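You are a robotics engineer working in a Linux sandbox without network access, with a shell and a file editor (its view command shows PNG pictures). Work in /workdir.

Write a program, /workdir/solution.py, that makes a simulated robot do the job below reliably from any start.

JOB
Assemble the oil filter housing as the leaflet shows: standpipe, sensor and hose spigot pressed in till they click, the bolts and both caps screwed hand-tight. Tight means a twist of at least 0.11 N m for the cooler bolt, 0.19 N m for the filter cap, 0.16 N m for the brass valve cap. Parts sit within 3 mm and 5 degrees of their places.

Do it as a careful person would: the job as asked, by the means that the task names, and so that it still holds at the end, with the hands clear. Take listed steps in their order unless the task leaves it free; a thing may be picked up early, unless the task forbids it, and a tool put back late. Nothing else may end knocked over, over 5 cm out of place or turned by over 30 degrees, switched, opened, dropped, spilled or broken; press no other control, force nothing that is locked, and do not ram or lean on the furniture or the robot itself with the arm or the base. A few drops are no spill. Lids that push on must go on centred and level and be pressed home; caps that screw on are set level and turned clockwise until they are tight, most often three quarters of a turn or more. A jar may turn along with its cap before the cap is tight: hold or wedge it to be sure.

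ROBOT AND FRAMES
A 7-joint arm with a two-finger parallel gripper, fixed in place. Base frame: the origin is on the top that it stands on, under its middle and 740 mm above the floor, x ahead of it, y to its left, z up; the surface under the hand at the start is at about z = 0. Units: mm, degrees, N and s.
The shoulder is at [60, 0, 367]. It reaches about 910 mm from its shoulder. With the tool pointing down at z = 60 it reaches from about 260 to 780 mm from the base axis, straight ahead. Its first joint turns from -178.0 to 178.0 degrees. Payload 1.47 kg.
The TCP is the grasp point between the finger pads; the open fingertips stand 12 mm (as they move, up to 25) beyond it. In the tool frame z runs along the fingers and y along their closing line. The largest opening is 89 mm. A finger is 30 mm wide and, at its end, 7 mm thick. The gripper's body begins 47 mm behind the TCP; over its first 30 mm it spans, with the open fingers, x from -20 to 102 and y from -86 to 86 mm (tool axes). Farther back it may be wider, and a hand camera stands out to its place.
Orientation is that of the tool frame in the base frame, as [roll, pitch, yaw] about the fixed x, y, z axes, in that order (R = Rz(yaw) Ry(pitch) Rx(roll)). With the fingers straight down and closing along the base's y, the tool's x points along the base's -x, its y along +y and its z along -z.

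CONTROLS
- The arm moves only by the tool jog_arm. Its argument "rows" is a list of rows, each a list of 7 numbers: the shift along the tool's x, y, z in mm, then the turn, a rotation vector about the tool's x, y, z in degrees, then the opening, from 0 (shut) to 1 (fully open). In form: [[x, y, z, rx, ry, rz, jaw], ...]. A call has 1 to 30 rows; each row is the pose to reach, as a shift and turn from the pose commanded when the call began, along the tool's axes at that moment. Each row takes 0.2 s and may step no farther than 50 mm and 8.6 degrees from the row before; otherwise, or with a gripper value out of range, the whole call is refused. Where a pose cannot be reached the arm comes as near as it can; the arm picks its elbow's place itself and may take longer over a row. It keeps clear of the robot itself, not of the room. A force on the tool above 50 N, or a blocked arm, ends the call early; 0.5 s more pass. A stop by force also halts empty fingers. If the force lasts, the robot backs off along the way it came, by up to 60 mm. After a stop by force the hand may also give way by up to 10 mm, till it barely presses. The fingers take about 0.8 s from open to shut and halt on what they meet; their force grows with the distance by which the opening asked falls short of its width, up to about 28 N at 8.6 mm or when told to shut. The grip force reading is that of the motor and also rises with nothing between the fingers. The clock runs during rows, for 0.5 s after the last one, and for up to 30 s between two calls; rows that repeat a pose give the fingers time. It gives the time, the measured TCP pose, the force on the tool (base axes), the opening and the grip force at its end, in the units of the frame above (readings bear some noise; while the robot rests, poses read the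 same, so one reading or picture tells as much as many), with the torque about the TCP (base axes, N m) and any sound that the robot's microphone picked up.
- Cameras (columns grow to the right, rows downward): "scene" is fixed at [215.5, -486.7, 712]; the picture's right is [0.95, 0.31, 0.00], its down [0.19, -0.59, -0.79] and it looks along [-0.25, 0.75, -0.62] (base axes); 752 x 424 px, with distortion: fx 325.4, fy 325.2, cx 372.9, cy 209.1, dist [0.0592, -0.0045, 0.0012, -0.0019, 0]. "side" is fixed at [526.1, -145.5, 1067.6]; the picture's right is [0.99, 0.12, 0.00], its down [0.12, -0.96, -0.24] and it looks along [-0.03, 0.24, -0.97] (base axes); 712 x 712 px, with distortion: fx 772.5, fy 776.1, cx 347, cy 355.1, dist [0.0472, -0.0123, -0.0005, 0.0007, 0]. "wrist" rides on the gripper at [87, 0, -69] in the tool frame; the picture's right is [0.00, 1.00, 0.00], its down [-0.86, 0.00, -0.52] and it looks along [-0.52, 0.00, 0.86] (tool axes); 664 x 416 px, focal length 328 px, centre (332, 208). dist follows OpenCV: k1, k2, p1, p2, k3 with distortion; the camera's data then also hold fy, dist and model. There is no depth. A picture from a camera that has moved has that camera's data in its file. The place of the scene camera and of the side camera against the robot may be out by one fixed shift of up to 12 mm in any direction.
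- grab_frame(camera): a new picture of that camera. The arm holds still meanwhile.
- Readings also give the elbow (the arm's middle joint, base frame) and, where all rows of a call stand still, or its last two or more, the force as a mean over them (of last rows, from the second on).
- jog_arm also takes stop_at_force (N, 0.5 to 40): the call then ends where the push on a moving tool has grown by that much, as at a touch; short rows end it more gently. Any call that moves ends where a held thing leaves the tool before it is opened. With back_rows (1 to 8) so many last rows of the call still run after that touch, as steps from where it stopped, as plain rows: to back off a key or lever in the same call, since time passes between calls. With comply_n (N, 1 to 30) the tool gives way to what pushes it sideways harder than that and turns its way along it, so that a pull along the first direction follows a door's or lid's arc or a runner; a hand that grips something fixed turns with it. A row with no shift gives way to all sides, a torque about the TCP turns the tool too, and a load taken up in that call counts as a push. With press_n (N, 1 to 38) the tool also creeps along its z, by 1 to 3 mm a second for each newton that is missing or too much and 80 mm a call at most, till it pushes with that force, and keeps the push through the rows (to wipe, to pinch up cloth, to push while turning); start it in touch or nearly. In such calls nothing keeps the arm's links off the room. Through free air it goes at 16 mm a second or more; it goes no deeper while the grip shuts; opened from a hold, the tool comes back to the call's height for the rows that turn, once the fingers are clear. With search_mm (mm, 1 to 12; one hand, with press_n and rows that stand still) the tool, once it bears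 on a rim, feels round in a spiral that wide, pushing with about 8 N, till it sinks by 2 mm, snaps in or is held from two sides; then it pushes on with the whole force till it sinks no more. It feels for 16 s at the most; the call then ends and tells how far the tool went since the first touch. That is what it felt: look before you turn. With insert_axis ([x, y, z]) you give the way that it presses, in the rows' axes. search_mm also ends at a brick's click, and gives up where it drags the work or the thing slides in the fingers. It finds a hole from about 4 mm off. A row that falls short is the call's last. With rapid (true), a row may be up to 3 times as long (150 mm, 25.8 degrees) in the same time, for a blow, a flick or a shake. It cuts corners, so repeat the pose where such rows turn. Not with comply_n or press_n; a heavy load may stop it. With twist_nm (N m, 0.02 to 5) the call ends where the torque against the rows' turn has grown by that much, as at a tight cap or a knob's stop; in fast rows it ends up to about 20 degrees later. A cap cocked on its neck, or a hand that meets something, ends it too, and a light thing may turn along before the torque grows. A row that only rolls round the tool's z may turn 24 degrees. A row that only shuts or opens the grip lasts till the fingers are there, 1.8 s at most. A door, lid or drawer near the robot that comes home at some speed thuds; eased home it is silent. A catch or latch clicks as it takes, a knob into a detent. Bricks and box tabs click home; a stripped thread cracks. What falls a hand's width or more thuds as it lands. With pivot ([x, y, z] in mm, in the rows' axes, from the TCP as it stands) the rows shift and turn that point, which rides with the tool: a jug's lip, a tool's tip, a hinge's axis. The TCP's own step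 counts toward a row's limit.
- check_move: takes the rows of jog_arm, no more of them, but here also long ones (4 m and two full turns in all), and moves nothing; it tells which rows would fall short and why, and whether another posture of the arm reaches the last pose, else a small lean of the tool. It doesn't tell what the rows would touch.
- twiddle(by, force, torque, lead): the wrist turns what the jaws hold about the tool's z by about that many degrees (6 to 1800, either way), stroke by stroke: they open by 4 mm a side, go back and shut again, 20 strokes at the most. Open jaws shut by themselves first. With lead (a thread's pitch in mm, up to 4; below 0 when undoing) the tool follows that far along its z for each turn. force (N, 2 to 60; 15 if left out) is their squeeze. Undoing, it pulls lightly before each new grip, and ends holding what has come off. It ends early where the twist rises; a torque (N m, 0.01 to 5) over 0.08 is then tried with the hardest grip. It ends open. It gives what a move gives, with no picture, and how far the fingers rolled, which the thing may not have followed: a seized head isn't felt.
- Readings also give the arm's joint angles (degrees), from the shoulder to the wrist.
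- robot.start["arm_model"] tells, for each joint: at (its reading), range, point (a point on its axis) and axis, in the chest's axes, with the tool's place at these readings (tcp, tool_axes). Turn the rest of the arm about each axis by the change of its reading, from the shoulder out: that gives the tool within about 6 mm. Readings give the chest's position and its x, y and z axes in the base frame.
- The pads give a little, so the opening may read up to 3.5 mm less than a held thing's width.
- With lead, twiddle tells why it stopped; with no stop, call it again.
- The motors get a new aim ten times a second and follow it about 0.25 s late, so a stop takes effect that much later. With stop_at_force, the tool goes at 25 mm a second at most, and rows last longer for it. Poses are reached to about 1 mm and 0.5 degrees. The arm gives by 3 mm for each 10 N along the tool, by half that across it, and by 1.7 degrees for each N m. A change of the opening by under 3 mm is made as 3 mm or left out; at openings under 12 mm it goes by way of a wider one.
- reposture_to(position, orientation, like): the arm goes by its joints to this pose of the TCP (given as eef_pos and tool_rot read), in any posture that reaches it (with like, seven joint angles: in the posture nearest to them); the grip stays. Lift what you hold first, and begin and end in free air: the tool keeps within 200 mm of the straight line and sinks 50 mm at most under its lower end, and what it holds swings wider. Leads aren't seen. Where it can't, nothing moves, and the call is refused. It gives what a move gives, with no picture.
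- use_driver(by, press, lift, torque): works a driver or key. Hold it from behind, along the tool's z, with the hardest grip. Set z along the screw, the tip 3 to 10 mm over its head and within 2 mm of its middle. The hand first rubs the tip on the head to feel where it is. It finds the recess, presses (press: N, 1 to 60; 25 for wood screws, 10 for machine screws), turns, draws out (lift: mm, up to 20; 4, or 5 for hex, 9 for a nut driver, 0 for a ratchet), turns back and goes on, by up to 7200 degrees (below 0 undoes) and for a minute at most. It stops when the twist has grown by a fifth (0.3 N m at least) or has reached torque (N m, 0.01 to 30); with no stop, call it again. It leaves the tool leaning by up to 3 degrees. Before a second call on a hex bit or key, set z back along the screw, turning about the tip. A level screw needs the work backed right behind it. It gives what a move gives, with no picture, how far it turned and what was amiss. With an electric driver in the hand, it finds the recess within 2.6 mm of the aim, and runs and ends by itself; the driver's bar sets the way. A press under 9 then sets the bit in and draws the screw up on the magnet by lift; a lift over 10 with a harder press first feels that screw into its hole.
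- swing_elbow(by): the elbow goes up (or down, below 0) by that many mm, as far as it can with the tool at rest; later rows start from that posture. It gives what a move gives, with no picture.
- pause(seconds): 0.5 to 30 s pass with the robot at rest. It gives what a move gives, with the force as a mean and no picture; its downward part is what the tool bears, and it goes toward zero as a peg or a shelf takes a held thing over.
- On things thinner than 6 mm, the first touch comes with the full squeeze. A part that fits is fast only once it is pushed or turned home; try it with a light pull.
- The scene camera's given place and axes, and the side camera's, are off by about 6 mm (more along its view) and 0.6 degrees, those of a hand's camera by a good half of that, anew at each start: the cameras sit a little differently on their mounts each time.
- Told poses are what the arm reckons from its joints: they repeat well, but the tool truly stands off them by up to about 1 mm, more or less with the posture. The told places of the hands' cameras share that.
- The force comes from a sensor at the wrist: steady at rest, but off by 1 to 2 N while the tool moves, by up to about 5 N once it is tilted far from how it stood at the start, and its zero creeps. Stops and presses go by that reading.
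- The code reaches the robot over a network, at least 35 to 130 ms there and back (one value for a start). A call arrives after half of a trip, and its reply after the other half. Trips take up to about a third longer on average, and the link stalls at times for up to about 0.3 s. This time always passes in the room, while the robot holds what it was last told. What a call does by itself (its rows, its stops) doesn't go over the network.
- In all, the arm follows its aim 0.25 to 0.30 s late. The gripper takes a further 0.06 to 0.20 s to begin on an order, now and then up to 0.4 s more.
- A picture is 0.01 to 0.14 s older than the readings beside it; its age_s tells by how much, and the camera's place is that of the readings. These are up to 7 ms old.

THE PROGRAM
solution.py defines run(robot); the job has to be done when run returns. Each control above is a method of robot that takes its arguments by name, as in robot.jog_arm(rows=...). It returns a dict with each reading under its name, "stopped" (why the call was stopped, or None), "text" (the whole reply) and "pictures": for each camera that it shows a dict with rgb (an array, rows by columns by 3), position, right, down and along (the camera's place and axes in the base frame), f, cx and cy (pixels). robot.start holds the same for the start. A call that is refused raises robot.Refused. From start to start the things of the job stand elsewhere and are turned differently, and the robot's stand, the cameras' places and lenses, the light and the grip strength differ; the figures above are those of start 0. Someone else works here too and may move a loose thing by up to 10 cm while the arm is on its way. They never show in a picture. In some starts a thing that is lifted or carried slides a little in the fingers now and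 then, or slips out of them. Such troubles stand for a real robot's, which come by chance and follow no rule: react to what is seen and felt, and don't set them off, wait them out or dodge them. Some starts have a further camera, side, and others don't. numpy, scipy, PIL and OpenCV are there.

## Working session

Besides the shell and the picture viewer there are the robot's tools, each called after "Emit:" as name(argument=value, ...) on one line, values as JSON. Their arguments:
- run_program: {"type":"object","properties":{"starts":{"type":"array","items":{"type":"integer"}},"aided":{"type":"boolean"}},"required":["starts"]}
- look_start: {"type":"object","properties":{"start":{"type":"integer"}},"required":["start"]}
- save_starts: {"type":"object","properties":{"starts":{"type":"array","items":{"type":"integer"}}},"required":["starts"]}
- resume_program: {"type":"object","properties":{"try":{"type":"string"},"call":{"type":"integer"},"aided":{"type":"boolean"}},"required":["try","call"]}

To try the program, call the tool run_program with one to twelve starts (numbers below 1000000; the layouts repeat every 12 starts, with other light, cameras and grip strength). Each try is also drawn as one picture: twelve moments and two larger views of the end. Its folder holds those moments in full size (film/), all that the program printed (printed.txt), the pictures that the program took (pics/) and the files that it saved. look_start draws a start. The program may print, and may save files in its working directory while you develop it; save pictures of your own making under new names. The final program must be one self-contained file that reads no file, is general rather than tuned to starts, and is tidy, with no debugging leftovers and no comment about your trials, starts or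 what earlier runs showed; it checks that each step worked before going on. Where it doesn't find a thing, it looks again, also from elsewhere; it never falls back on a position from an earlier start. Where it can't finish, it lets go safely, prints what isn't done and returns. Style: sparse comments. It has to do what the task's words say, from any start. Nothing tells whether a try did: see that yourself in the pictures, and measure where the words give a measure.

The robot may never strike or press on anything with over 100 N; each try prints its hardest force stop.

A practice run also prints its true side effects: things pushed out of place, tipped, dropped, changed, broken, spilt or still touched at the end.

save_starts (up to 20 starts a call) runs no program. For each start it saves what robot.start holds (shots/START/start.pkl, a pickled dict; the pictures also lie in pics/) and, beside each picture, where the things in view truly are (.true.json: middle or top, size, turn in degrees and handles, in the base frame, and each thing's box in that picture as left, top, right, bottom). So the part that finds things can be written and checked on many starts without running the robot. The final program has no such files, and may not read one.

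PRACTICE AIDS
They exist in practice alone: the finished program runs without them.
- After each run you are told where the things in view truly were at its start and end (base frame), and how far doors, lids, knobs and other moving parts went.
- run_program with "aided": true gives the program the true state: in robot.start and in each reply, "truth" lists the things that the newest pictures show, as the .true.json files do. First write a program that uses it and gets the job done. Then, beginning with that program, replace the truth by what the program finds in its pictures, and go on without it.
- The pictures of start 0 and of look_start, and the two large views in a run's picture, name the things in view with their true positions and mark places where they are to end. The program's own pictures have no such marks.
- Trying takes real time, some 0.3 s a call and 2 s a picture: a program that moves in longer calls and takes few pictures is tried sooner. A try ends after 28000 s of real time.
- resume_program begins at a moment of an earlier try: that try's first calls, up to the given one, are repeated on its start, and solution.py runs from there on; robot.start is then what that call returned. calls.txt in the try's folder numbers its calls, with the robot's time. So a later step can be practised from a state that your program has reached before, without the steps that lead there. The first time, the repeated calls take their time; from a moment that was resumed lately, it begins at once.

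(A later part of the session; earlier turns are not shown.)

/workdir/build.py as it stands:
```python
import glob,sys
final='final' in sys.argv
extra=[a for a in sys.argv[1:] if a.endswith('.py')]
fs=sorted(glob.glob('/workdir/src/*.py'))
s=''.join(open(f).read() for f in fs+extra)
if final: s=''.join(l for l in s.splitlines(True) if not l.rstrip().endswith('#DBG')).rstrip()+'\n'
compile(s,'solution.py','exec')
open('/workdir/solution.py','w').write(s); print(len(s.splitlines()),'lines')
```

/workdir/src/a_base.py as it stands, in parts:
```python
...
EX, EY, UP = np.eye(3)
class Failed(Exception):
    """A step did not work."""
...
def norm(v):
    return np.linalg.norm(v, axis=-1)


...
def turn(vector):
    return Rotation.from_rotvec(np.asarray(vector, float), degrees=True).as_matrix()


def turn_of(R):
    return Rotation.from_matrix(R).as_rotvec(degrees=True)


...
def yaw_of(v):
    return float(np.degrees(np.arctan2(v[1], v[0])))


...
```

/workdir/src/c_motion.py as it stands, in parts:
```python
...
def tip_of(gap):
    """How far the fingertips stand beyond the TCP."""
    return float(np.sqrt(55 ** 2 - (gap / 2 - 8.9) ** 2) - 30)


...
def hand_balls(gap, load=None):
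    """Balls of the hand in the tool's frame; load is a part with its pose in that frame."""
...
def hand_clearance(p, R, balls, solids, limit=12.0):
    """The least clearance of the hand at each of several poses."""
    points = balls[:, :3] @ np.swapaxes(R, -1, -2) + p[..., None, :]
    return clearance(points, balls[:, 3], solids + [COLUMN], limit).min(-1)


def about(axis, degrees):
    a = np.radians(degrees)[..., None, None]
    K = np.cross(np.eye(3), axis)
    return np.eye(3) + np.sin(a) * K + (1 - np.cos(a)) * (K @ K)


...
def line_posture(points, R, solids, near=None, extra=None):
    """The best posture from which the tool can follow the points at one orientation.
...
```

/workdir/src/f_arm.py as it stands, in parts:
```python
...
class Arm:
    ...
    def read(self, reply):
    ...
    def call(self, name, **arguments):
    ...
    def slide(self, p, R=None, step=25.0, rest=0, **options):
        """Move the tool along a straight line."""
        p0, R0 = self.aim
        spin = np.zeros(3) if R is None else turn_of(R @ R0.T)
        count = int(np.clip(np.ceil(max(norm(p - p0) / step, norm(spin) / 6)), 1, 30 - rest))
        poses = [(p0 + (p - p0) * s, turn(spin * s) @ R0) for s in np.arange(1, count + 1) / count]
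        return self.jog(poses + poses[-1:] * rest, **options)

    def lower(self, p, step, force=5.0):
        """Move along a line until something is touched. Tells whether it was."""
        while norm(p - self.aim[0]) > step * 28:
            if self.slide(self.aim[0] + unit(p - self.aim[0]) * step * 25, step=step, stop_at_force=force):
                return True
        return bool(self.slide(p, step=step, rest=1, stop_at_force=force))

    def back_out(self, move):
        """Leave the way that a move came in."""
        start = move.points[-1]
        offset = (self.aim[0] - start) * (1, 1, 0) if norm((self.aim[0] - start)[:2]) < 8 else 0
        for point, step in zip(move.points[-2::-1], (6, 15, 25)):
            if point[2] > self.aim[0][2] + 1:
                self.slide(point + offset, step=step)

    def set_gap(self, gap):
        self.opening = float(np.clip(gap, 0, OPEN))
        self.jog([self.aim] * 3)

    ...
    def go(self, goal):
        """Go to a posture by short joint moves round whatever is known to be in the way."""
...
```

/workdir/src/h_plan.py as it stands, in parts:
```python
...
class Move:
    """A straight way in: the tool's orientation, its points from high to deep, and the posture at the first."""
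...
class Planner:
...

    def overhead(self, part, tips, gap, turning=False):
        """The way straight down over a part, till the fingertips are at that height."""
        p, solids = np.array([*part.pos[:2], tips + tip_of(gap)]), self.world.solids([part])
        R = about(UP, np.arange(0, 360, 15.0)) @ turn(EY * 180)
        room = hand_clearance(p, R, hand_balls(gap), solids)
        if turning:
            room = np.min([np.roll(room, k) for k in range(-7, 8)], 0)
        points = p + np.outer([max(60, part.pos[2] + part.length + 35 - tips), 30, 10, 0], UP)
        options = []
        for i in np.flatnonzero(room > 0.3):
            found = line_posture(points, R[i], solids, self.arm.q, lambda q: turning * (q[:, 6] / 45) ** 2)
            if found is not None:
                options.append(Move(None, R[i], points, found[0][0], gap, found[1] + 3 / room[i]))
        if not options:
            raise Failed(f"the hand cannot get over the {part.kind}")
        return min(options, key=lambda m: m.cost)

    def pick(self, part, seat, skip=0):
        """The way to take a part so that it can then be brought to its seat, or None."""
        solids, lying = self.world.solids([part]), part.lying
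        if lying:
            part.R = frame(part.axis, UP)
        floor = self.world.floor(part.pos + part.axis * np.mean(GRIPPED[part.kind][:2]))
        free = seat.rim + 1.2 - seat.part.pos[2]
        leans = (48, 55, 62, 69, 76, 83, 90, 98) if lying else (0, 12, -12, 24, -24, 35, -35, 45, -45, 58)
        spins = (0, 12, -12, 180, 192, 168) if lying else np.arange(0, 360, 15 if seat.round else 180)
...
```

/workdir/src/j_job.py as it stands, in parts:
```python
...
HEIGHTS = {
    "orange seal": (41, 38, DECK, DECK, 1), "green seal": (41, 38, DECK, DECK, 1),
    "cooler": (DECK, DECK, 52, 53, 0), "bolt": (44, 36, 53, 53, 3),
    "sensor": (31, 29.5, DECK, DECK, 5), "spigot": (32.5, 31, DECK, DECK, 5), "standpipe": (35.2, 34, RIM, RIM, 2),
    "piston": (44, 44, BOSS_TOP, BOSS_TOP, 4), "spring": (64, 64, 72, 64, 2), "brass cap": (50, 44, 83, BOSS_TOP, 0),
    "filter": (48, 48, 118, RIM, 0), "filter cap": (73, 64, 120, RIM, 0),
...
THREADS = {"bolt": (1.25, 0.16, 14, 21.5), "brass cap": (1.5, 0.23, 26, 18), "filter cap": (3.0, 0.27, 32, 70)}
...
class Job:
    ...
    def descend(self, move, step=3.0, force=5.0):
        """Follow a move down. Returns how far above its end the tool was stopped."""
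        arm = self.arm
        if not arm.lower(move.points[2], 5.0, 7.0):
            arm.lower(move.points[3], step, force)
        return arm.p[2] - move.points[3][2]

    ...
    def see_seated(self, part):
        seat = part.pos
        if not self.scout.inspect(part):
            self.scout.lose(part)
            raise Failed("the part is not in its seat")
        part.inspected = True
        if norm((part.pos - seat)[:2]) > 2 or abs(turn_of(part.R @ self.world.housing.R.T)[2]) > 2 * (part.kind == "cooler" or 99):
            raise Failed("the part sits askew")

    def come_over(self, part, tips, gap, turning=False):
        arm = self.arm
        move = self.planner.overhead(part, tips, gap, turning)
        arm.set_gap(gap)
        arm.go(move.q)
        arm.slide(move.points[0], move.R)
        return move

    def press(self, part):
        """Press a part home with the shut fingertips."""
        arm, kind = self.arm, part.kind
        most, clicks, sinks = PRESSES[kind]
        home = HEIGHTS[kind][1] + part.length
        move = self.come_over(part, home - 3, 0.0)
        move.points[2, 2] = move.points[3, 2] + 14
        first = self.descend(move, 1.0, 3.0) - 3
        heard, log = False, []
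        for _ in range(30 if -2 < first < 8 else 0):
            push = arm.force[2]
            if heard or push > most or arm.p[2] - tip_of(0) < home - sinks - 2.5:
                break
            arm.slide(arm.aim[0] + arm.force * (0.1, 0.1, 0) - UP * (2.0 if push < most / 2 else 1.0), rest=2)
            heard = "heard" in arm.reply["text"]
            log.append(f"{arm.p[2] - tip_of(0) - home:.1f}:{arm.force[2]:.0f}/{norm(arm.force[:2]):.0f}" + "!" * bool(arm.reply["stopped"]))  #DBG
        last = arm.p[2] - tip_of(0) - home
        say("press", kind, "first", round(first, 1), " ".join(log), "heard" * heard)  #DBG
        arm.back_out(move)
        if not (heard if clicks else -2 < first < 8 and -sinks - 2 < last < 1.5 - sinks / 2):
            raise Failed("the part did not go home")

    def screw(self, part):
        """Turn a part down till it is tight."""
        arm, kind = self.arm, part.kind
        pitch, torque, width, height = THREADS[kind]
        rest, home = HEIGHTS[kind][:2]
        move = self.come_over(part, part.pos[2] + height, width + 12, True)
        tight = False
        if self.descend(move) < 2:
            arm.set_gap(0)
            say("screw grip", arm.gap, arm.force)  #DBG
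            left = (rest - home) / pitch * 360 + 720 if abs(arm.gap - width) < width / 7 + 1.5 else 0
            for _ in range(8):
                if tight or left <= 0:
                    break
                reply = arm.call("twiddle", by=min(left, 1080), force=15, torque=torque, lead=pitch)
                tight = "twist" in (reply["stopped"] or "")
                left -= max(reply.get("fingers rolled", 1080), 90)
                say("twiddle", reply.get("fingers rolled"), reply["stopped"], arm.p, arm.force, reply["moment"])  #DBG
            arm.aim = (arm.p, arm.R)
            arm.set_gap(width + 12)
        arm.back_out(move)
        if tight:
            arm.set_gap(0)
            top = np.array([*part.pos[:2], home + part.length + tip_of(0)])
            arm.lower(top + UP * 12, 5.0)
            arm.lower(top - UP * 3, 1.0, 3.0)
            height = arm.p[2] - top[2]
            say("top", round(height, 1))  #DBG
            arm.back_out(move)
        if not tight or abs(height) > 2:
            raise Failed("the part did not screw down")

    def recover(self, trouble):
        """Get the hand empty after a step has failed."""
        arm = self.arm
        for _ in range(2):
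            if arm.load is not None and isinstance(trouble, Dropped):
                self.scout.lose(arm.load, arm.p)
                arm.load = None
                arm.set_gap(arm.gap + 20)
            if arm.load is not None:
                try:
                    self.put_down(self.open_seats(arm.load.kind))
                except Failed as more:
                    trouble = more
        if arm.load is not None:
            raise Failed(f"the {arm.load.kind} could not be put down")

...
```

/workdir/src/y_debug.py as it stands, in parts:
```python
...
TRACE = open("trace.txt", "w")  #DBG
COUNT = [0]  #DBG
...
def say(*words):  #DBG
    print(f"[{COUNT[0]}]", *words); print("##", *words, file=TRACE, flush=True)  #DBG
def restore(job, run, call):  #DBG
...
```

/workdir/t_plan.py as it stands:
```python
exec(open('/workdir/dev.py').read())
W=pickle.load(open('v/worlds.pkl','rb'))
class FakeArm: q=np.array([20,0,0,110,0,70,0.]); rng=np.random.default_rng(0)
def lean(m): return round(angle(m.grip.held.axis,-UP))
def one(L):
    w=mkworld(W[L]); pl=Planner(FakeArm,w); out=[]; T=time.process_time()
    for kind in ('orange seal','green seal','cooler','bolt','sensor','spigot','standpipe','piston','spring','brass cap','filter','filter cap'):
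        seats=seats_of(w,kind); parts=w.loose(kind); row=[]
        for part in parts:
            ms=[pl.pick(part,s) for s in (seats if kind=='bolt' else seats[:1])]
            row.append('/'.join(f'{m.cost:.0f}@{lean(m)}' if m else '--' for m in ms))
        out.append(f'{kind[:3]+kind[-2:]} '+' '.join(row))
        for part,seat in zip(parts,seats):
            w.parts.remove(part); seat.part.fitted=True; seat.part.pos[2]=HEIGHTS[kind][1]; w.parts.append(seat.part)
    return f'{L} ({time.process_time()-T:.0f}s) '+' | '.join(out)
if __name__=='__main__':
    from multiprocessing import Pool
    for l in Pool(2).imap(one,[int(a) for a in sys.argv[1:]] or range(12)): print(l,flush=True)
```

```bash
cd /workdir && cat src/e_parts.py; cat t_seq.py dev.py
```

```text
# ---------------------------------------------------------------- finding the parts

# The map in which a part stands out, up to each height along its axis.
LOOKS = {
    "orange seal": [(14, "orange")], "green seal": [(14, "green")], "spring": [(19, "blue")],
    "piston": [(28, "light?")], "brass cap": [(44, "yellow")], "filter": [(72, "dark")], "filter cap": [(80, "dark")],
    "bolt": [(30, "dark?")], "spigot": [(48, "dark?")], "standpipe": [(84, "light")],
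    "sensor": [(14.3, "yellow"), (23.8, "light?"), (42, "purple")],
}

# Bands seen across a part: height along the axis, radius, map, and the way along the axis in which it falls.
BANDS = {
    "sensor": [(23.8, 9.1, "purple", -1)],
    "spigot": [(5.6, 7.9, "orange", -1), (8.4, 7.9, "orange", 1)],
}

# The spot by which a part is first noticed: map, radius, height along the axis, least contrast.
SIGNS = {
    "cooler": ("light", 30, 40, 0.12), "filter cap": ("dark", 30, 40, 0.08), "filter": ("yellow", 22, 40, 0.05),
    "standpipe": ("light", 11, 42, 0.1), "brass cap": ("yellow", 13, 22, 0.08), "sensor": ("purple", 9, 33, 0.06),
    "orange seal": ("orange", 10, 10, 0.08), "green seal": ("green", 9, 10, 0.06), "spring": ("blue", 7, 12, 0.06),
    "spigot": ("dark", 10, 26, 0.07), "piston": ("grey", 7, 20, 0.04), "bolt": ("dark", 7, 19, 0.035),
}

# How far the axis points up when a part lies on its side.
LYING = {"bolt": 0, "sensor": -6.8, "spigot": -7, "standpipe": -4.3, "filter cap": -4, "piston": 0, "spring": 0,
         "brass cap": -2, "filter": 0, "orange seal": 0, "green seal": 0}
USUALLY_LYING = ("bolt", "sensor", "spigot", "standpipe", "filter cap")
REVERSIBLE = ("orange seal", "green seal", "spring", "filter")
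FAINT = {"light": 0.014, "dark": 0.014, "blue": 0.08, "grey": 0.015}
BORES = {"orange seal": 7.0, "green seal": 5.0, "filter": 10.7}


def look_at(kind, height):
    return next((look for top, look in LOOKS[kind] if height <= top), LOOKS[kind][-1][1])


@functools.lru_cache(maxsize=None)
def round_outline(kind, rise, distance):
    """The outline of a round part for an eye in its x-z plane, that far and that high from its middle."""
    profile = np.array(PROFILES[kind], float)
    size = np.hypot(profile[-1, 0], 2 * profile[:, 1].max())
    eye = heading(0, rise) * distance + UP * profile[-1, 0] / 2
    spacing, off = np.sqrt(size) / 3.6, eye[0] + 1e-6
    rows = []
    for (s0, r0), (s1, r1) in zip(profile, profile[1:]):
        cosine = (r0 + (r1 - r0) / max(s1 - s0, 1e-6) * (eye[2] - s0)) / off
        count = int((s1 - s0) / spacing)
        for side in (-1, 1) if count and abs(cosine) < 1 else ():
            out = heading(side * np.degrees(np.arccos(cosine)))
            a, b = out * r0 + UP * s0, out * r1 + UP * s1
            rows += [(a + t * (b - a), unit(b - a), out, (s0 + s1) / 2) for t in (np.arange(count) + 0.5) / count]
    for i, (s, r) in enumerate(profile):
        upper = i == len(profile) - 1 or (i > 0 and profile[i + 1, 1] < r)
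        if upper or i == 0 or profile[i - 1, 1] < r:
            way = 1 if upper else -1
            rows += [(out * r + UP * s, np.cross(UP, out), out + way * UP, s - way * 0.1)
                     for out in ring(int(2 * np.pi * r / spacing / 1.3))]
    points, tangents, outward, heights = (np.array(a) for a in zip(*rows))
    sight = unit(points - eye)
    normals = unit(np.cross(tangents, sight))
    normals *= np.sign((normals * outward).sum(1))[:, None]
    ray = (points + normals * 0.7)[:, None] + sight[:, None] * np.linspace(-size, size, 121)[:, None] * 0.7
    inside = np.hypot(ray[..., 0], ray[..., 1]) < np.interp(ray[..., 2], *profile.T, left=-1, right=-1)
    keep = ~inside.any(1) & (np.abs((tangents * sight).sum(1)) < 0.93)
    outline = Outline(points, tangents, normals, [look_at(kind, s) for s in heights]).only(keep)
    for s, r, look, way in BANDS.get(kind, ()):
        out = np.array([heading(a) for a in np.linspace(-50, 50, 9)])
        if abs(eye[2] - s) < off:
            outline += Outline(out * r + UP * s, np.cross(UP, out), way * UP, look)
    if kind == "filter" and abs(eye[2] - 36) > 36 + off / 3:
        outline += circle(UP * (72 if eye[2] > 36 else 0), BORES[kind], "dark?", 16)
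    return outline


def cooler_outline(eye):
    holes = [circle((x, y, FLANGE), 4.6, "dark", 12) for x, y, _ in HOLES["bolt"]]
    (a, b), (c, d) = COOLER_PLATE, COOLER_BLOCK
    outline = join(holes + [rectangle((-a, -b), (a, b), FLANGE, "light"), rectangle((-c, -d), (c, d), COOLER_TOP, "light")])
    return outline.only(~hidden(outline.points, eye, Part("cooler", (0, 0, 0), np.eye(3)).solids()[1:]))


def outline_of(kind):
    def outline_for(view, pos, R):
        eye = (view.eye - pos) @ R
        if kind == "cooler":
            return cooler_outline(eye)
        eye = eye - UP * PROFILES[kind][-1][0] / 2
        o = round_outline(kind, 3 * round(30 - angle(eye, UP) / 3), 1.15 ** round(np.log(norm(eye)) / np.log(1.15)))
        if kind == "piston" and R[2, 2] > 0.9 and abs(pos[2] - RACK_TOP) < 9:
            # Its polished side mirrors the wood; only the shoulder and the stub stand out.
            o = o.only(o.points[:, 2] > 20.5) + circle(UP * 20, 7, "grey")
            o = Outline(o.points, o.tangents, o.outward, "grey").only((o.points[:, 0] > -5.5) | (o.points[:, 2] > 20.5))
        T = about(UP, yaw_of(eye)).T
        return Outline(o.points @ T, o.tangents @ T, o.outward @ T, o.looks)
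    return outline_for


def resting(kind, point, height, R, floor):
    """The part on a floor, with the place at that height along its axis over the point."""
    drop = 0.0
    if kind != "cooler":
        drop = min(s * R[2, 2] - r * np.sqrt(max(0.0, 1 - R[2, 2] ** 2)) for s, r in PROFILES[kind])
    pos = point - R[:, 2] * height
    return Part(kind, (pos[0], pos[1], floor - drop), R)


def attitudes(kind, unusual):
    """The ways in which a part may be turned."""
    if kind == "cooler":
        return [turn(UP * yaw) for yaw in range(0, 180, 6)]
    step = 15 if PROFILES[kind][-1][0] < 45 else 10
    lying = [frame(heading(yaw, LYING[kind]), UP) for yaw in range(0, 360, step)]
    if unusual:
        return lying + [np.eye(3)] + [turn(EX * 180)] * (kind not in REVERSIBLE)
    return lying if kind in USUALLY_LYING else [np.eye(3)]


def slopes(view, look, scale):
    """The directions in which a map falls, shortened where it falls little."""
    image = blur(view.map(look), 0.8 * scale) - blur(view.map(look), 3.5 * scale)
    x, y = (cv2.Sobel(image, cv2.CV_32F, *order, scale=-scale / 8) for order in ((1, 0), (0, 1)))
    size = np.sqrt(x * x + y * y + FAINT.get(look, 0.03) ** 2)
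    return cv2.merge([x / size, y / size])


def agreement(view, outline, pixels, normals, scale):
    """How well the picture falls along each normal at the pixels, from 0 to 1."""
    out = np.zeros(pixels.shape[:-1], np.float32)
    u, v = np.moveaxis(np.clip(pixels.round().astype(int), 0, view.size - 1), -1, 0)
    for look in set(outline.looks):
        i = outline.looks == look
        g = slopes(view, look.rstrip("?"), scale)[v[..., i], u[..., i]]
        along = (g * normals[i]).sum(-1)
        value = along * along / (norm(g) + 1e-6)
        out[..., i] = np.where(along > 0, value, value * 0.75 * look.endswith("?"))
    return out


def search(view, part, reach, solids):
    """The part shifted to where its outline best matches the picture, with that match as its score."""
    full = outline_of(part.kind)(view, part.pos, part.R)
    outline = visible(view, full, part.pos, part.R, solids)
    if len(outline) < max(8, 0.4 * len(full)):
        return part
    scale = 1 if part.length < 60 and part.radius < 20 else 2
    step = max(1.3 * scale * norm(part.pos - view.eye) / view.focal[0], reach / 12)
    shifts = level_grid((-reach, -reach), (reach + step / 2, reach + step / 2), step, 0).reshape(-1, 3)
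    pixels, normals = outline.seen(view, part.pos, part.R)
    moves = view.project(part.middle + shifts) - view.project(part.middle)
    score = agreement(view, outline, pixels + moves[:, None], normals, scale).sum(1) / (len(outline) * 0.75 + len(full) * 0.25)
    found = part.moved(part.pos + shifts[score.argmax()], part.R)
    found.score = float(score.max())
    return found


def rating(view, part, solids):
    """How well a picture bears a part out, and the share of its outline that the picture shows."""
    full = outline_of(part.kind)(view, part.pos, part.R)
    outline = visible(view, full, part.pos, part.R, solids)
    if len(outline) < 8:
        return 0.0, 0.0
    pixels, normals = outline.seen(view, part.pos, part.R)
    near = pixels + np.array([-1.0, 0.0, 1.0])[:, None, None] * normals
    agrees = agreement(view, outline, near, normals, 1).max(0)
    score = agrees.mean()
    if part.kind == "bolt":
        # A dark strip matches a bolt's sides too, but not all round, and as well when shifted.
        along = view.project(part.middle + part.axis) - view.project(part.middle)
        shifted = np.mean([agreement(view, outline, near + along * s, normals, 1).max(0).mean() for s in (-14, -9, 9, 14)])
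        x, y = unit(along)
        sides = np.maximum(0, normals @ np.array([(x, -x, y, -y), (y, -y, -x, x)])) ** 2
        score = np.prod((agrees @ sides + score / 2) / (sides.sum(0) + 0.5)) ** 0.25 - 0.35 * (shifted - 0.47)
    return float(score), len(outline) / len(full)


def refine(views, part, solids, lift=1.0, pitch=0.1, widths=(4, 2.5, 1.5, 1.2)):
    """Fit a part's pose to pictures; lift and pitch tell how far its height and slope may be off."""
    middle = part.middle
    level = np.cross(UP, part.axis)
    level = unit(level) if norm(level) > 0.3 else EX
    upright = abs(part.axis[2]) > 0.95

    def pose_of(x):
        R = turn(UP * x[3]) @ turn(level * x[4] + np.cross(UP, level) * x[5]) @ part.R
        return middle + x[:3] - R[:, 2] * part.length / 2, R

    x = fit_outline(views, outline_of(part.kind), pose_of, (4, 4, 0.02 if upright else lift, 8, pitch, pitch if upright else 0.01), widths, solids)
    found = part.moved(*pose_of(x))
    rated = np.array([rating(v, found, solids) for v in views])
    found.score = float(rated[:, 0] @ rated[:, 1] / max(rated[:, 1].sum(), 0.7))
    return found


def notice(view, kind, world, centre, reach, floors, most):
    """The strongest spots of a part's look within reach of a point, as points on their floors."""
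    look, radius, _, least = SIGNS[kind]
    height = {"cooler": 40, "filter": 40, "filter cap": 32}.get(kind, 10)
    solids, found = world.solids(), []
    for floor in floors:
        middle, span = (centre, reach) if floor == 0 else (world.rack.at([81, 78, 0]) if floor == RACK_TOP else world.housing.origin, 170)
        grid = level_grid(middle - span - 40, middle + span + 40, radius / 3, floor + height)
        image, seen = view.flatten(view.map(look), grid)
        image = blur(image, 2.4)
        xx, yy, xy = (cv2.Sobel(image, cv2.CV_32F, *order) * 2.9 for order in ((2, 0), (0, 2), (1, 1)))
        strength = np.sqrt(np.maximum(0, xx * yy - xy * xy)) * np.where(xx < 0, 1.0, 0.6 * (kind == "bolt")) * seen
        peak = (strength >= cv2.dilate(strength, np.ones((7, 7)))) & (strength > least)
        points, strength = grid[peak], strength[peak]
        keep = (norm((points - centre)[:, :2]) < reach) & (norm(points - view.eye) < 500)
        points, strength = points[keep], strength[keep]
        if not len(points):
            continue
        keep = (clearance(points, 0.0, solids) > min(radius * 0.4, height - 9)) & ~hidden(points + UP * 4, view.eye, solids)
        for point, value in zip(points[keep], strength[keep]):
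            under = world.floor(point)
            if abs(under - floor) < 2 or (under, floor) == (LEDGE, 0):
                found.append((value, np.array([point[0], point[1], under])))
    return [point for _, point in sorted(found, key=lambda f: -f[0])[:most]]


def candidates(view, kind, world, centre, reach, unusual=False):
    """The likeliest poses of a kind of part in one picture, best first."""
    _, radius, height, _ = SIGNS[kind]
    solids, out = world.solids(), []
    floors = (0, RACK_TOP, DECK) if unusual else (0, RACK_TOP) if kind in RACK_SEATS else (0,)
    if unusual and world.fitted("cooler"):
        floors += (DECK + FLANGE, DECK + COOLER_TOP)
    for point in notice(view, kind, world, centre, reach, floors, 14 if kind == "bolt" else 5):
        near = [s for s in solids if s.distance(point + UP * 10) < 130]
        span = {"standpipe": 38, "spigot": 14, "cooler": 50, "filter cap": 26, "filter": 26}.get(kind, 10)
        tried = []
        for R in attitudes(kind, unusual):
            floor = point[2] - 5 * (point[2] == RACK_TOP and kind in ("piston", "spring") and R[2, 2] > 0.9)
            tried.append(search(view, resting(kind, point, height, R, floor), span, ()))
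        best = max(tried, key=lambda p: p.score)
        if best.score > 0.3:
            out.append(refine([view], best, near, widths=(3, 2, 1.5)))
    return sorted(out, key=lambda p: -p.score)
exec(open('/workdir/t_plan.py').read().split("if __name__")[0])
def one(L):
    w=mkworld(W[L]); job=Job.__new__(Job); job.world=w; job.arm=FakeArm; pl=job.planner=Planner(FakeArm,w); out=[]; T=time.process_time()
    class S:
        ghosts=[]
        def locate(k): return w.loose(k)
        def lose(p): w.parts.remove(p)
    job.scout=S
    globals()['say']=lambda *a:None
    def take(part,move):
        w.parts.remove(part); job.taken=(part,move); out.append(f'{part.kind[:3]+part.kind[-2:]}:{move.cost:.0f}'); return move.grip
    def insert(grip,seat):
        assert pl.place(grip,seat); p=seat.part.moved(seat.part.pos,seat.part.R); w.parts.append(p); return p
    def fasten(p):
        k=p.kind
        try:
            if k in THREADS: m=pl.overhead(p,p.pos[2]+THREADS[k][3],THREADS[k][2]+12,True); out[-1]+=f'(s{m.cost:.0f},j{m.q[6]:.0f})'
            elif k in PRESSES: m=pl.overhead(p,HEIGHTS[k][1]+p.length-3,0.); out[-1]+=f'(p{m.cost:.0f})'
        except Failed: out[-1]+='(NO OVERHEAD)'
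        p.fitted=True; p.pos[2]=HEIGHTS[k][1]
    def put_down(seats):
        m=pl.lay_down(*job.taken,seats); h=m.grip.held; p=h.moved(m.points[-1]+m.R@h.pos,m.R@h.R)
        w.parts.append(resting(p.kind,p.middle,p.length/2,frame(heading(yaw_of(p.axis),LYING[p.kind]),UP),0)); out[-1]+='>'
    def drag(p,m,shift):
        q=resting(p.kind,p.middle+shift,p.length/2,p.R,w.floor(p.middle+shift)); p.pos=q.pos; out.append(f'DRAG {p.kind} {w.housing.R.T@shift} tilt {angle(m.R[:,2],-UP):.0f}')
    job.take,job.insert,job.fasten,job.put_down,job.drag=take,insert,fasten,put_down,drag
    for kind in ORDER:
        for i in range(14):
            if not job.open_seats(kind): break
            try: job.advance(kind)
            except Failed as e: out.append(f'FAIL {kind} {e}'); break
    return f'{L} ({time.process_time()-T:.0f}s) '+' '.join(out)
if __name__=='__main__':
    from multiprocessing import Pool
    for l in Pool(2).imap(one,[int(a) for a in sys.argv[1:]] or range(12)): print(l,flush=True)
import glob,pickle,time,os,json,sys
for _f in sorted(glob.glob('/workdir/src/[a-x]*.py')): exec(compile(open(_f).read(),_f,'exec'))
from util import mosaic,gam,truth,load,rackpose
np.set_printoptions(precision=2,suppress=True,linewidth=170)
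def say(*a): print(*a)
def rundir(r): return glob.glob(f'/workdir/runs/{int(r):03d}_*')[0] if str(r).isdigit() else r
def views_of(r):
    out=[]
    with open(rundir(r)+'/views.pkl','rb') as f:
        while True:
            try: d=pickle.load(f)
            except EOFError: break
            d['picture']['rgb']=cv2.imdecode(d['picture']['rgb'],1); out.append(d)
    return out
def mkview(d,mount=None):
    a=Arm.__new__(Arm); a.mount=d['mount'] if mount is None else mount; a.p,a.R,a.gap=d['p'],d['R'],d['gap']
    v=a.make_view(d['picture'],d['camera']); v.d=d; return v
def mkworld(d):
    w=World(); w.housing,w.rack,w.leaflet=[p and Place(*p) for p in d['places']]
    for k,p,R,f in d['parts']:
        w.parts.append(Part(k,p,R)); w.parts[-1].fitted=f
    return w
def crop(view,centre,size=120,scale=3,marks=(),g=.75):
    c=view.project(centre); M=np.array([[scale,0,scale*(size/2-c[0])],[0,scale,scale*(size/2-c[1])]])
    im=gam(cv2.warpAffine(view.rgb[:,:,::-1].copy(),M,(int(size*scale),)*2,flags=cv2.INTER_CUBIC),g)
    for px,col in marks:
        for u in px@M[:,:2].T+M[:,2]: cv2.circle(im,(int(u[0]*8),int(u[1]*8)),6,col,-1,cv2.LINE_AA,3)
    return im
SURVEY={int(r.split('start')[1]):r for r in sorted(glob.glob('/workdir/runs/009_*')+glob.glob('/workdir/runs/010_*'))}
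def grid_of(ims,n):
    ims=list(ims)+[np.zeros_like(ims[0])]*(-len(ims)%n)
    return np.vstack([np.hstack(ims[i:i+n]) for i in range(0,len(ims),n)])
def label(im,t):
    cv2.putText(im,str(t),(3,14),0,.45,(0,255,255),1,cv2.LINE_AA); return im
def off_truth(*a): return ''
```

```bash
cd /workdir && grep -h twiddl runs/0[12]*/trace.txt | cut -c1-260 | head -24
```

```text
344 455.4 twiddle  {'by': 360, 'lead': 1.25, 'force': 15, 'torque': 0.15} p [421.9 313.2  89.3] F [ 0.1 -0.1  0.3] M [0.02, 0.04, -0.01] gap 20.8 0.1  mean force: [0.37, -0.2, 0.42] | fingers rolled: 360.0 | strokes: 3
## twiddle None [421.9 313.2  89.3] 20.8 None fingers rolled: 360.0 | strokes: 3
346 482.8 twiddle  {'by': 360, 'lead': 1.25, 'force': 15, 'torque': 0.15} p [421.  313.4  88.1] F [ 0.  -1.   0.3] M [0.15, 0.01, -0.01] gap 20.0 0.0  mean force: [0.02, -0.71, 0.25] | fingers rolled: 360.0 | strokes: 4
## twiddle None [421.  313.4  88.1] 20.0 None fingers rolled: 360.0 | strokes: 4
348 510.6 twiddle  {'by': 360, 'lead': 1.25, 'force': 15, 'torque': 0.15} p [421.5 313.5  86.8] F [ 0.  -0.5  0.1] M [0.07, 0.01, -0.01] gap 20.0 0.0  mean force: [0.04, -0.54, 0.25] | fingers rolled: 360.0 | strokes: 4
## twiddle None [421.5 313.5  86.8] 20.0 None fingers rolled: 360.0 | strokes: 4
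350 538.7 twiddle  {'by': 360, 'lead': 1.25, 'force': 15, 'torque': 0.15} p [421.2 313.5  84.9] F [ 0.2 -0.6  0.5] M [0.08, 0.04, -0.02] gap 20.0 0.1  mean force: [0.12, -0.6, 0.51] | fingers rolled: 360.0 | strokes: 4
## twiddle None [421.2 313.5  84.9] 20.0 None fingers rolled: 360.0 | strokes: 4
352 566.5 twiddle  {'by': 360, 'lead': 1.25, 'force': 15, 'torque': 0.15} p [421.6 313.6  83.9] F [ 0.1 -0.3  0.1] M [0.05, 0.01, -0.02] gap 20.0 0.0  mean force: [0.0, -0.28, 0.15] | fingers rolled: 360.0 | strokes: 4
## twiddle None [421.6 313.6  83.9] 20.0 None fingers rolled: 360.0 | strokes: 4
354 594.4 twiddle  {'by': 360, 'lead': 1.25, 'force': 15, 'torque': 0.15} p [421.  313.8  82.2] F [-0.1 -0.8  0.6] M [0.13, -0.01, -0.01] gap 20.0 0.1  mean force: [-0.04, -0.86, 0.34] | fingers rolled: 360.0 | strokes: 4
## twiddle None [421.  313.8  82.2] 20.0 None fingers rolled: 360.0 | strokes: 4
356 605.8 twiddle  {'by': 1000, 'lead': 1.25, 'force': 15, 'torque': 0.15} p [421.5 313.5  82.2] F [ 0.2 -0.8  0.6] M [0.12, 0.03, -0.01] gap 20.0 0.1 the twist at the wrist rose to the torque asked for mean force: [0.39, -0.81, 0.51] | fingers rolled: 1.0 | s
## twiddle [421.5 313.5  82.2] 20.0 the twist at the wrist rose to the torque asked for fingers rolled: 1.0 | strokes: 2 ['stopped', 'text', 't', 'eef_pos', 'tool_rot', 'contact_force', 'mean force', 'moment', 'finger_gap', 'finger_force', 'joint angles', 'elb
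358 617.6 twiddle  {'by': 1000, 'lead': 1.25, 'force': 15, 'torque': 0.15} p [421.5 313.3  82.1] F [ 0.4 -0.3 -0.2] M [0.04, 0.06, -0.02] gap 20.0 0.1 the twist at the wrist rose to the torque asked for mean force: [0.23, -0.4, -0.2] | fingers rolled: 1.0 | st
## twiddle [421.5 313.3  82.1] 20.0 the twist at the wrist rose to the torque asked for fingers rolled: 1.0 | strokes: 2 ['stopped', 'text', 't', 'eef_pos', 'tool_rot', 'contact_force', 'mean force', 'moment', 'finger_gap', 'finger_force', 'joint angles', 'elb
558 875.8 twiddle  {'by': 360, 'lead': 1.5, 'force': 15, 'torque': 0.22} p [266.1 217.2  91.4] F [ 0.  -0.5  0.2] M [0.08, 0.0, -0.01] gap 39.2 0.1  mean force: [-0.03, -0.48, 0.1] | fingers rolled: 360.0 | strokes: 3
## twiddle None [266.1 217.2  91.4] 39.2 None fingers rolled: 360.0 | strokes: 3
560 904.5 twiddle  {'by': 360, 'lead': 1.5, 'force': 15, 'torque': 0.22} p [266.7 217.   89.2] F [ 0.1 -0.7  0.2] M [0.1, 0.04, -0.01] gap 39.2 0.0  mean force: [0.12, -0.82, 0.14] | fingers rolled: 360.0 | strokes: 4
## twiddle None [266.7 217.   89.2] 39.2 None fingers rolled: 360.0 | strokes: 4
562 932.9 twiddle  {'by': 360, 'lead': 1.5, 'force': 15, 'torque': 0.22} p [266.1 218.3  87.7] F [-0.4 -0.9  0.4] M [0.13, -0.04, 0.0] gap 39.2 0.0  mean force: [-0.09, -1.34, 0.24] | fingers rolled: 360.0 | strokes: 4
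## twiddle None [266.1 218.3  87.7] 39.2 None fingers rolled: 360.0 | strokes: 4
564 961.3 twiddle  {'by': 360, 'lead': 1.5, 'force': 15, 'torque': 0.22} p [266.3 217.7  85.4] F [ 0.1 -0.5  0.2] M [0.07, 0.02, -0.01] gap 40.0 0.1  mean force: [-0.37, -0.61, 0.25] | fingers rolled: 360.0 | strokes: 4
## twiddle None [266.3 217.7  85.4] 40.0 None fingers rolled: 360.0 | strokes: 4
```

```bash
cd /workdir && cp -r src src_bak2 && python3 - <<'EOF'
import re
p='/workdir/src/h_plan.py'; s=open(p).read()
a=s.index('    def overhead(self'); b=s.index('    def pick(self')
s=s[:a]+'''    def overhead(self, part, tips, gap, turning=False):
        """The way straight down over a part till the fingertips are at that height, and how far the hand can roll there."""
        p = np.array([*part.pos[:2], tips + tip_of(gap)])
        solids = self.world.solids([other for other in self.world.parts if norm((other.pos - part.pos)[:2]) < 4])
        R = about(-UP, np.arange(0, 360, 10.0)) @ turn(EY * 180)
        room = hand_clearance(p, R, hand_balls(gap), solids)
        points = p + np.outer([max(60, part.pos[2] + part.length + 35 - tips), 30, 10, 0], UP)
        options = []
        for i in np.flatnonzero(room > 0.3):
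            ahead = np.roll(room, -i) > 0.3
            arc = 360 if ahead.all() else min(90, 10 * (ahead.argmin() - 1))
            if turning and arc < 30:
                continue
            found = line_posture(points, R[i], solids, self.arm.q, lambda q: turning * ((q[:, 6] + 20) / 60) ** 2)
            if found is not None:
                options.append((Move(None, R[i], points, found[0][0], gap, found[1] + 3 / room[i] + turning * 300 / max(arc, 1)), arc))
        if not options:
            raise Failed(f"the hand cannot get over the {part.kind}")
        return min(options, key=lambda o: o[0].cost)

'''+s[b:]
open(p,'w').write(s)

p='/workdir/src/j_job.py'; s=open(p).read()
s=s.replace('''        move = self.planner.overhead(part, tips, gap, turning)
        arm.set_gap(gap)
        arm.go(move.q)
        arm.slide(move.points[0], move.R)
        return move
''','''        move, arc = self.planner.overhead(part, tips, gap, turning)
        arm.set_gap(gap)
        arm.go(move.q)
        arm.slide(move.points[0], move.R)
        return move, arc
''')
s=s.replace("move = self.come_over(part, home - 3, 0.0)","move, _ = self.come_over(part, home - 3, 0.0)")
a=s.index('    def screw(self'); b=s.index('    def recover(self')
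s=s[:a]+'''    def screw(self, part):
        """Turn a part down till it is tight."""
        arm, kind = self.arm, part.kind
        pitch, torque, width, height = THREADS[kind]
        rest, home = HEIGHTS[kind][:2]
        move, arc = self.come_over(part, part.pos[2] + height, width + 12, True)
        tight, left = False, 0
        if self.descend(move) < 2:
            arm.set_gap(0)
            say("screw grip", arm.gap, arm.force, "arc", arc, arm.q)  #DBG
            if width - 4 < arm.gap < width * 1.16 + 2:
                left = (rest - home) / pitch * 360 + 720
        while left > 0 and not tight:
            by = 1080 if arc == 360 else arc
            reply = arm.call("twiddle", by=by, force=15, torque=torque, lead=pitch)
            tight = "twist" in (reply["stopped"] or "")
            left -= max(reply.get("fingers rolled", by), by / 4)
            say("twiddle", reply.get("fingers rolled"), reply["stopped"], arm.p, arm.force, reply["moment"], arm.gap, arm.q[6])  #DBG
            arm.aim, arm.opening = (arm.p, arm.R), arm.gap
            if arc < 360:
                arm.slide(np.array([*part.pos[:2], arm.p[2]]), move.R)
        arm.set_gap(width + 12)
        arm.back_out(move)
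        if not tight or abs(self.feel_top(part, move) - home - part.length) > 2:
            raise Failed("the part did not screw down")

    def feel_top(self, part, move):
        """The height at which the shut fingertips meet a part that should be home."""
        arm = self.arm
        arm.set_gap(0)
        top = np.array([*part.pos[:2], HEIGHTS[part.kind][1] + part.length + tip_of(0)])
        if not arm.lower(top + UP * 12, 5.0):
            arm.lower(top - UP * 3, 1.0, 3.0)
        height = arm.p[2] - tip_of(0)
        say("top", round(arm.p[2] - top[2], 1))  #DBG
        arm.back_out(move)
        return height

'''+s[b:]
s=s.replace('''        if norm((part.pos - seat)[:2]) > 2 or abs(turn_of(part.R @ self.world.housing.R.T)[2]) > 2 * (part.kind == "cooler" or 99):
''','''        skew = abs((yaw_of(part.R[:, 0]) - self.world.housing.yaw + 90) % 180 - 90) if part.kind == "cooler" else 0
        say("seated", part.kind, part.pos - seat, round(skew, 2))  #DBG
        if norm((part.pos - seat)[:2]) > 2 or skew > 2:
''')
open(p,'w').write(s)

p='/workdir/src/y_debug.py'; s=open(p).read()
s=s.replace('''    print(f"[{COUNT[0]}]", *words); print("##", *words, file=TRACE, flush=True)  #DBG''','''    print("##", f"[{COUNT[0]}]", *words, file=TRACE, flush=True)  #DBG''')
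open(p,'w').write(s)

p='/workdir/t_seq.py'; s=open(p).read()
s=s.replace("m=pl.overhead(p,p.pos[2]+THREADS[k][3],THREADS[k][2]+12,True); out[-1]+=f'(s{m.cost:.0f},j{m.q[6]:.0f})'","m,arc=pl.overhead(p,p.pos[2]+THREADS[k][3],THREADS[k][2]+12,True); out[-1]+=f'(s{m.cost:.0f},j{m.q[6]:.0f},a{arc})'")
s=s.replace("m=pl.overhead(p,HEIGHTS[k][1]+p.length-3,0.)","m,_=pl.overhead(p,HEIGHTS[k][1]+p.length-3,0.)")
open(p,'w').write(s)
EOF
export OMP_NUM_THREADS=1; python3 t_seq.py 10 8 0 5
```

```text
10 (17s) oraal:4(p1) oraal:4(p1) greal:3(p1) greal:3(p1) cooer:0 bollt:5 bollt:3(s2,j-45,a360) bollt:7(s2,j-9,a360) bollt:3> bollt:5(s2,j7,a360) bollt:4> bollt:5(s2,j4,a360) senor:6(p1) spiot:3> spiot:4(p1) stape:7(p1) pison:4(p2) sprng:4 braap:1(s7,j6,a70) filer:1(p1) filap:3(s2,j-25,a360)
8 (21s) oraal:4(p1) oraal:4(p1) greal:3(p1) greal:3(p1) cooer:1 bollt:6 bollt:3(s2,j-58,a360) bollt:6(s2,j7,a360) bollt:3> bollt:5(s2,j-3,a360) bollt:2> bollt:5(s2,j-7,a360) senor:6(p1) spiot:3> spiot:4(p1) stape:2> stape:4(p3) pison:4(p2) sprng:3 braap:1(s3,j0,a360) filer:2(p3) filap:3(s7,j-21,a90)
0 (19s) oraal:4(p1) oraal:4(p1) greal:3(p1) greal:4(p1) cooer:0 bollt:3 bollt:3(s2,j11,a360) bollt:4(s1,j-15,a360) bollt:5(s1,j-8,a360) bollt:3> bollt:3(s1,j-5,a360) senor:3> senor:5(p0) DRAG spigot [-20.35  45.67   0.  ] tilt 37 spiot:5> spiot:3(p0) stape:5(p1) pison:3(p1) sprng:4 braap:1(s1,j-20,a360) filer:1(p1) filap:1(s1,j-15,a360)
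5 (16s) oraal:4(p1) oraal:4(p1) greal:3(p1) greal:3(p1) cooer:1 bollt:4 bollt:3(s2,j-53,a360) bollt:5(s2,j2,a360) bollt:6(s1,j-2,a360) bollt:2> bollt:4(s2,j9,a360) senor:2> senor:5(p1) spiot:4(p0) stape:5(p1) pison:3(p1) sprng:2 braap:1(s2,j-28,a360) filer:1(p1) filap:1(s1,j-22,a360)
```

```bash
cd /workdir && rm -f resume.txt && python3 build.py
```

```text
2494 lines
```

Emit:
run_program(starts=[41,42], aided=true)

```text
start 41: the program ran to its end; ended at 2390 s after 1047 calls; force stops 3, the hardest at 128 N; side effects: none; picture: runs/025_start41/film.png
truly, at the start (base frame, mm): large orange seal middle [517.0, 197.0, 33.0], turned 0.0 degrees; small green seal middle [625.0, 197.0, 33.0], turned 0.0 degrees; small green seal middle [679.0, 197.0, 33.0], turned 0.0 degrees; large orange seal middle [571.0, 197.0, 33.0], turned 0.0 degrees; new oil cooler middle [-43.0, 356.0, 24.0], turned 145.0 degrees; oil filter middle [361.0, 421.0, 36.0], turned -143.0 degrees; valve piston middle [517.0, 301.0, 35.0], turned 0.0 degrees; valve spring middle [679.0, 301.0, 31.0], turned 0.0 degrees; cooler bolt middle [512.0, 134.0, 7.0], turned 81.0 degrees; cooler bolt middle [291.0, 129.0, 9.0], turned 172.0 degrees; cooler bolt middle [473.0, 415.0, 9.0], turned 97.0 degrees; cooler bolt middle [551.0, 426.0, 9.0], turned -143.0 degrees; white standpipe middle [498.0, 88.0, 13.0], turned -171.0 degrees; filter cap middle [223.0, 378.0, 31.0], turned 144.0 degrees; brass valve cap middle [625.0, 353.0, 48.0], turned 0.0 degrees; oil pressure sensor middle [716.0, 148.0, 11.0], turned 83.0 degrees
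truly, at the end (base frame, mm): large orange seal middle [387.0, 305.0, 45.0], turned -173.0 degrees; small green seal middle [323.0, 305.0, 45.0], turned -173.0 degrees; small green seal middle [387.0, 265.0, 45.0], turned -141.0 degrees; large orange seal middle [323.0, 265.0, 45.0], turned -60.0 degrees; new oil cooler middle [355.0, 285.0, 68.0], turned 0.0 degrees; oil filter middle [210.0, 285.0, 84.0], turned -14.0 degrees; valve piston middle [266.0, 217.0, 59.0], turned -61.0 degrees; valve spring middle [265.0, 218.0, 74.0], turned -157.0 degrees; cooler bolt middle [289.0, 313.0, 51.0], turned -173.0 degrees; cooler bolt middle [289.0, 257.0, 51.0], turned -82.0 degrees; cooler bolt middle [421.0, 313.0, 51.0], turned -7.0 degrees; cooler bolt middle [421.0, 257.0, 51.0], turned -37.0 degrees; white standpipe middle [210.0, 285.0, 76.0], turned -72.0 degrees; filter cap middle [210.0, 285.0, 104.0], turned -5.0 degrees; brass valve cap middle [266.0, 217.0, 66.0], turned 10.0 degrees; oil pressure sensor middle [336.0, 217.0, 51.0], turned -38.0 degrees
leaflet score 0.61
bolt: the fingers did not close on the part
bolt: there is no free way for the arm
spring: the part did not go into its seat
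spring: the part did not go into its seat
  route: the spring slipped out of the fingers
  route: reposture_to was refused: it found no way there; nothing moved
The oil filter housing is assembled.

start 42: the program ran to its end; ended at 1814 s after 1047 calls; force stops 14, the hardest at 146 N; side effects: none; picture: runs/025_start42/film.png
truly, at the start (base frame, mm): large orange seal middle [470.0, -262.0, 33.0], turned -45.0 degrees; small green seal middle [546.0, -338.0, 33.0], turned -45.0 degrees; small green seal middle [584.0, -376.0, 33.0], turned -45.0 degrees; large orange seal middle [508.0, -300.0, 33.0], turned -45.0 degrees; new oil cooler middle [167.0, -145.0, 24.0], turned -152.0 degrees; oil filter middle [247.0, 110.0, 36.0], turned 81.0 degrees; valve piston middle [543.0, -188.0, 35.0], turned -45.0 degrees; valve spring middle [658.0, -303.0, 31.0], turned -45.0 degrees; cooler bolt middle [537.0, -41.0, 9.0], turned 169.0 degrees; cooler bolt middle [345.0, -266.0, 9.0], turned 8.0 degrees; cooler bolt middle [603.0, -65.0, 9.0], turned -45.0 degrees; cooler bolt middle [571.0, -498.0, 9.0], turned 166.0 degrees; white standpipe middle [402.0, -248.0, 13.0], turned -76.0 degrees; filter cap middle [225.0, 330.0, 31.0], turned 97.0 degrees; brass valve cap middle [656.0, -228.0, 48.0], turned -45.0 degrees; oil pressure sensor middle [441.0, 53.0, 11.0], turned -59.0 degrees
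truly, at the end (base frame, mm): large orange seal middle [380.0, -76.0, 45.0], turned 63.0 degrees; small green seal middle [409.0, -48.0, 45.0], turned -173.0 degrees; small green seal middle [426.0, -122.0, 45.0], turned 164.0 degrees; large orange seal middle [455.0, -93.0, 45.0], turned 17.0 degrees; new oil cooler middle [417.0, -85.0, 68.0], turned -45.0 degrees; oil filter middle [247.0, 110.0, 36.0], turned 81.0 degrees; valve piston middle [543.0, -188.0, 35.0], turned -45.0 degrees; valve spring middle [658.0, -303.0, 31.0], turned -45.0 degrees; cooler bolt middle [608.0, -68.0, 9.0], turned 85.0 degrees; cooler bolt middle [376.0, -371.0, 8.0], turned 100.0 degrees; cooler bolt middle [351.0, -58.0, 55.0], turned -78.0 degrees; cooler bolt middle [571.0, -498.0, 9.0], turned 166.0 degrees; white standpipe middle [402.0, -248.0, 13.0], turned -76.0 degrees; brass valve cap middle [656.0, -228.0, 48.0], turned -45.0 degrees; oil pressure sensor middle [441.0, 53.0, 11.0], turned -59.0 degrees; hose spigot middle [344.0, -211.0, 12.0], turned -16.0 degrees
leaflet score 0.64
  route: the orange seal slipped out of the fingers
orange seal: the orange seal slipped out of the fingers
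orange seal: the fingers did not close on the part
orange seal: the fingers did not close on the part
orange seal: the fingers did not close on the part
cooler: the fingers met something on the way down
cooler: the fingers met something on the way down
  route: reposture_to was refused: it found no way there; nothing moved
bolt: the bolt slipped out of the fingers
bolt: the part did not go into its seat
bolt: the part did not go into its seat
bolt: the part did not go into its seat
bolt: the part did not go into its seat
bolt: the part did not go into its seat
  route: the bolt slipped out of the fingers
  route: the bolt slipped out of the fingers
bolt: the bolt slipped out of the fingers
bolt: the part did not go into its seat
bolt: the part did not go into its seat
bolt: the part did not go into its seat
bolt: the part did not go into its seat
bolt: the part did not go into its seat
bolt: the part did not go into its seat
  route: the bolt slipped out of the fingers
bolt: the part did not go into its seat
bolt: the part did not go into its seat
Stopped: the bolt could not be fitted. Not done: bolt, sensor, spigot, standpipe, piston, spring, brass cap, filter, filter cap.
```

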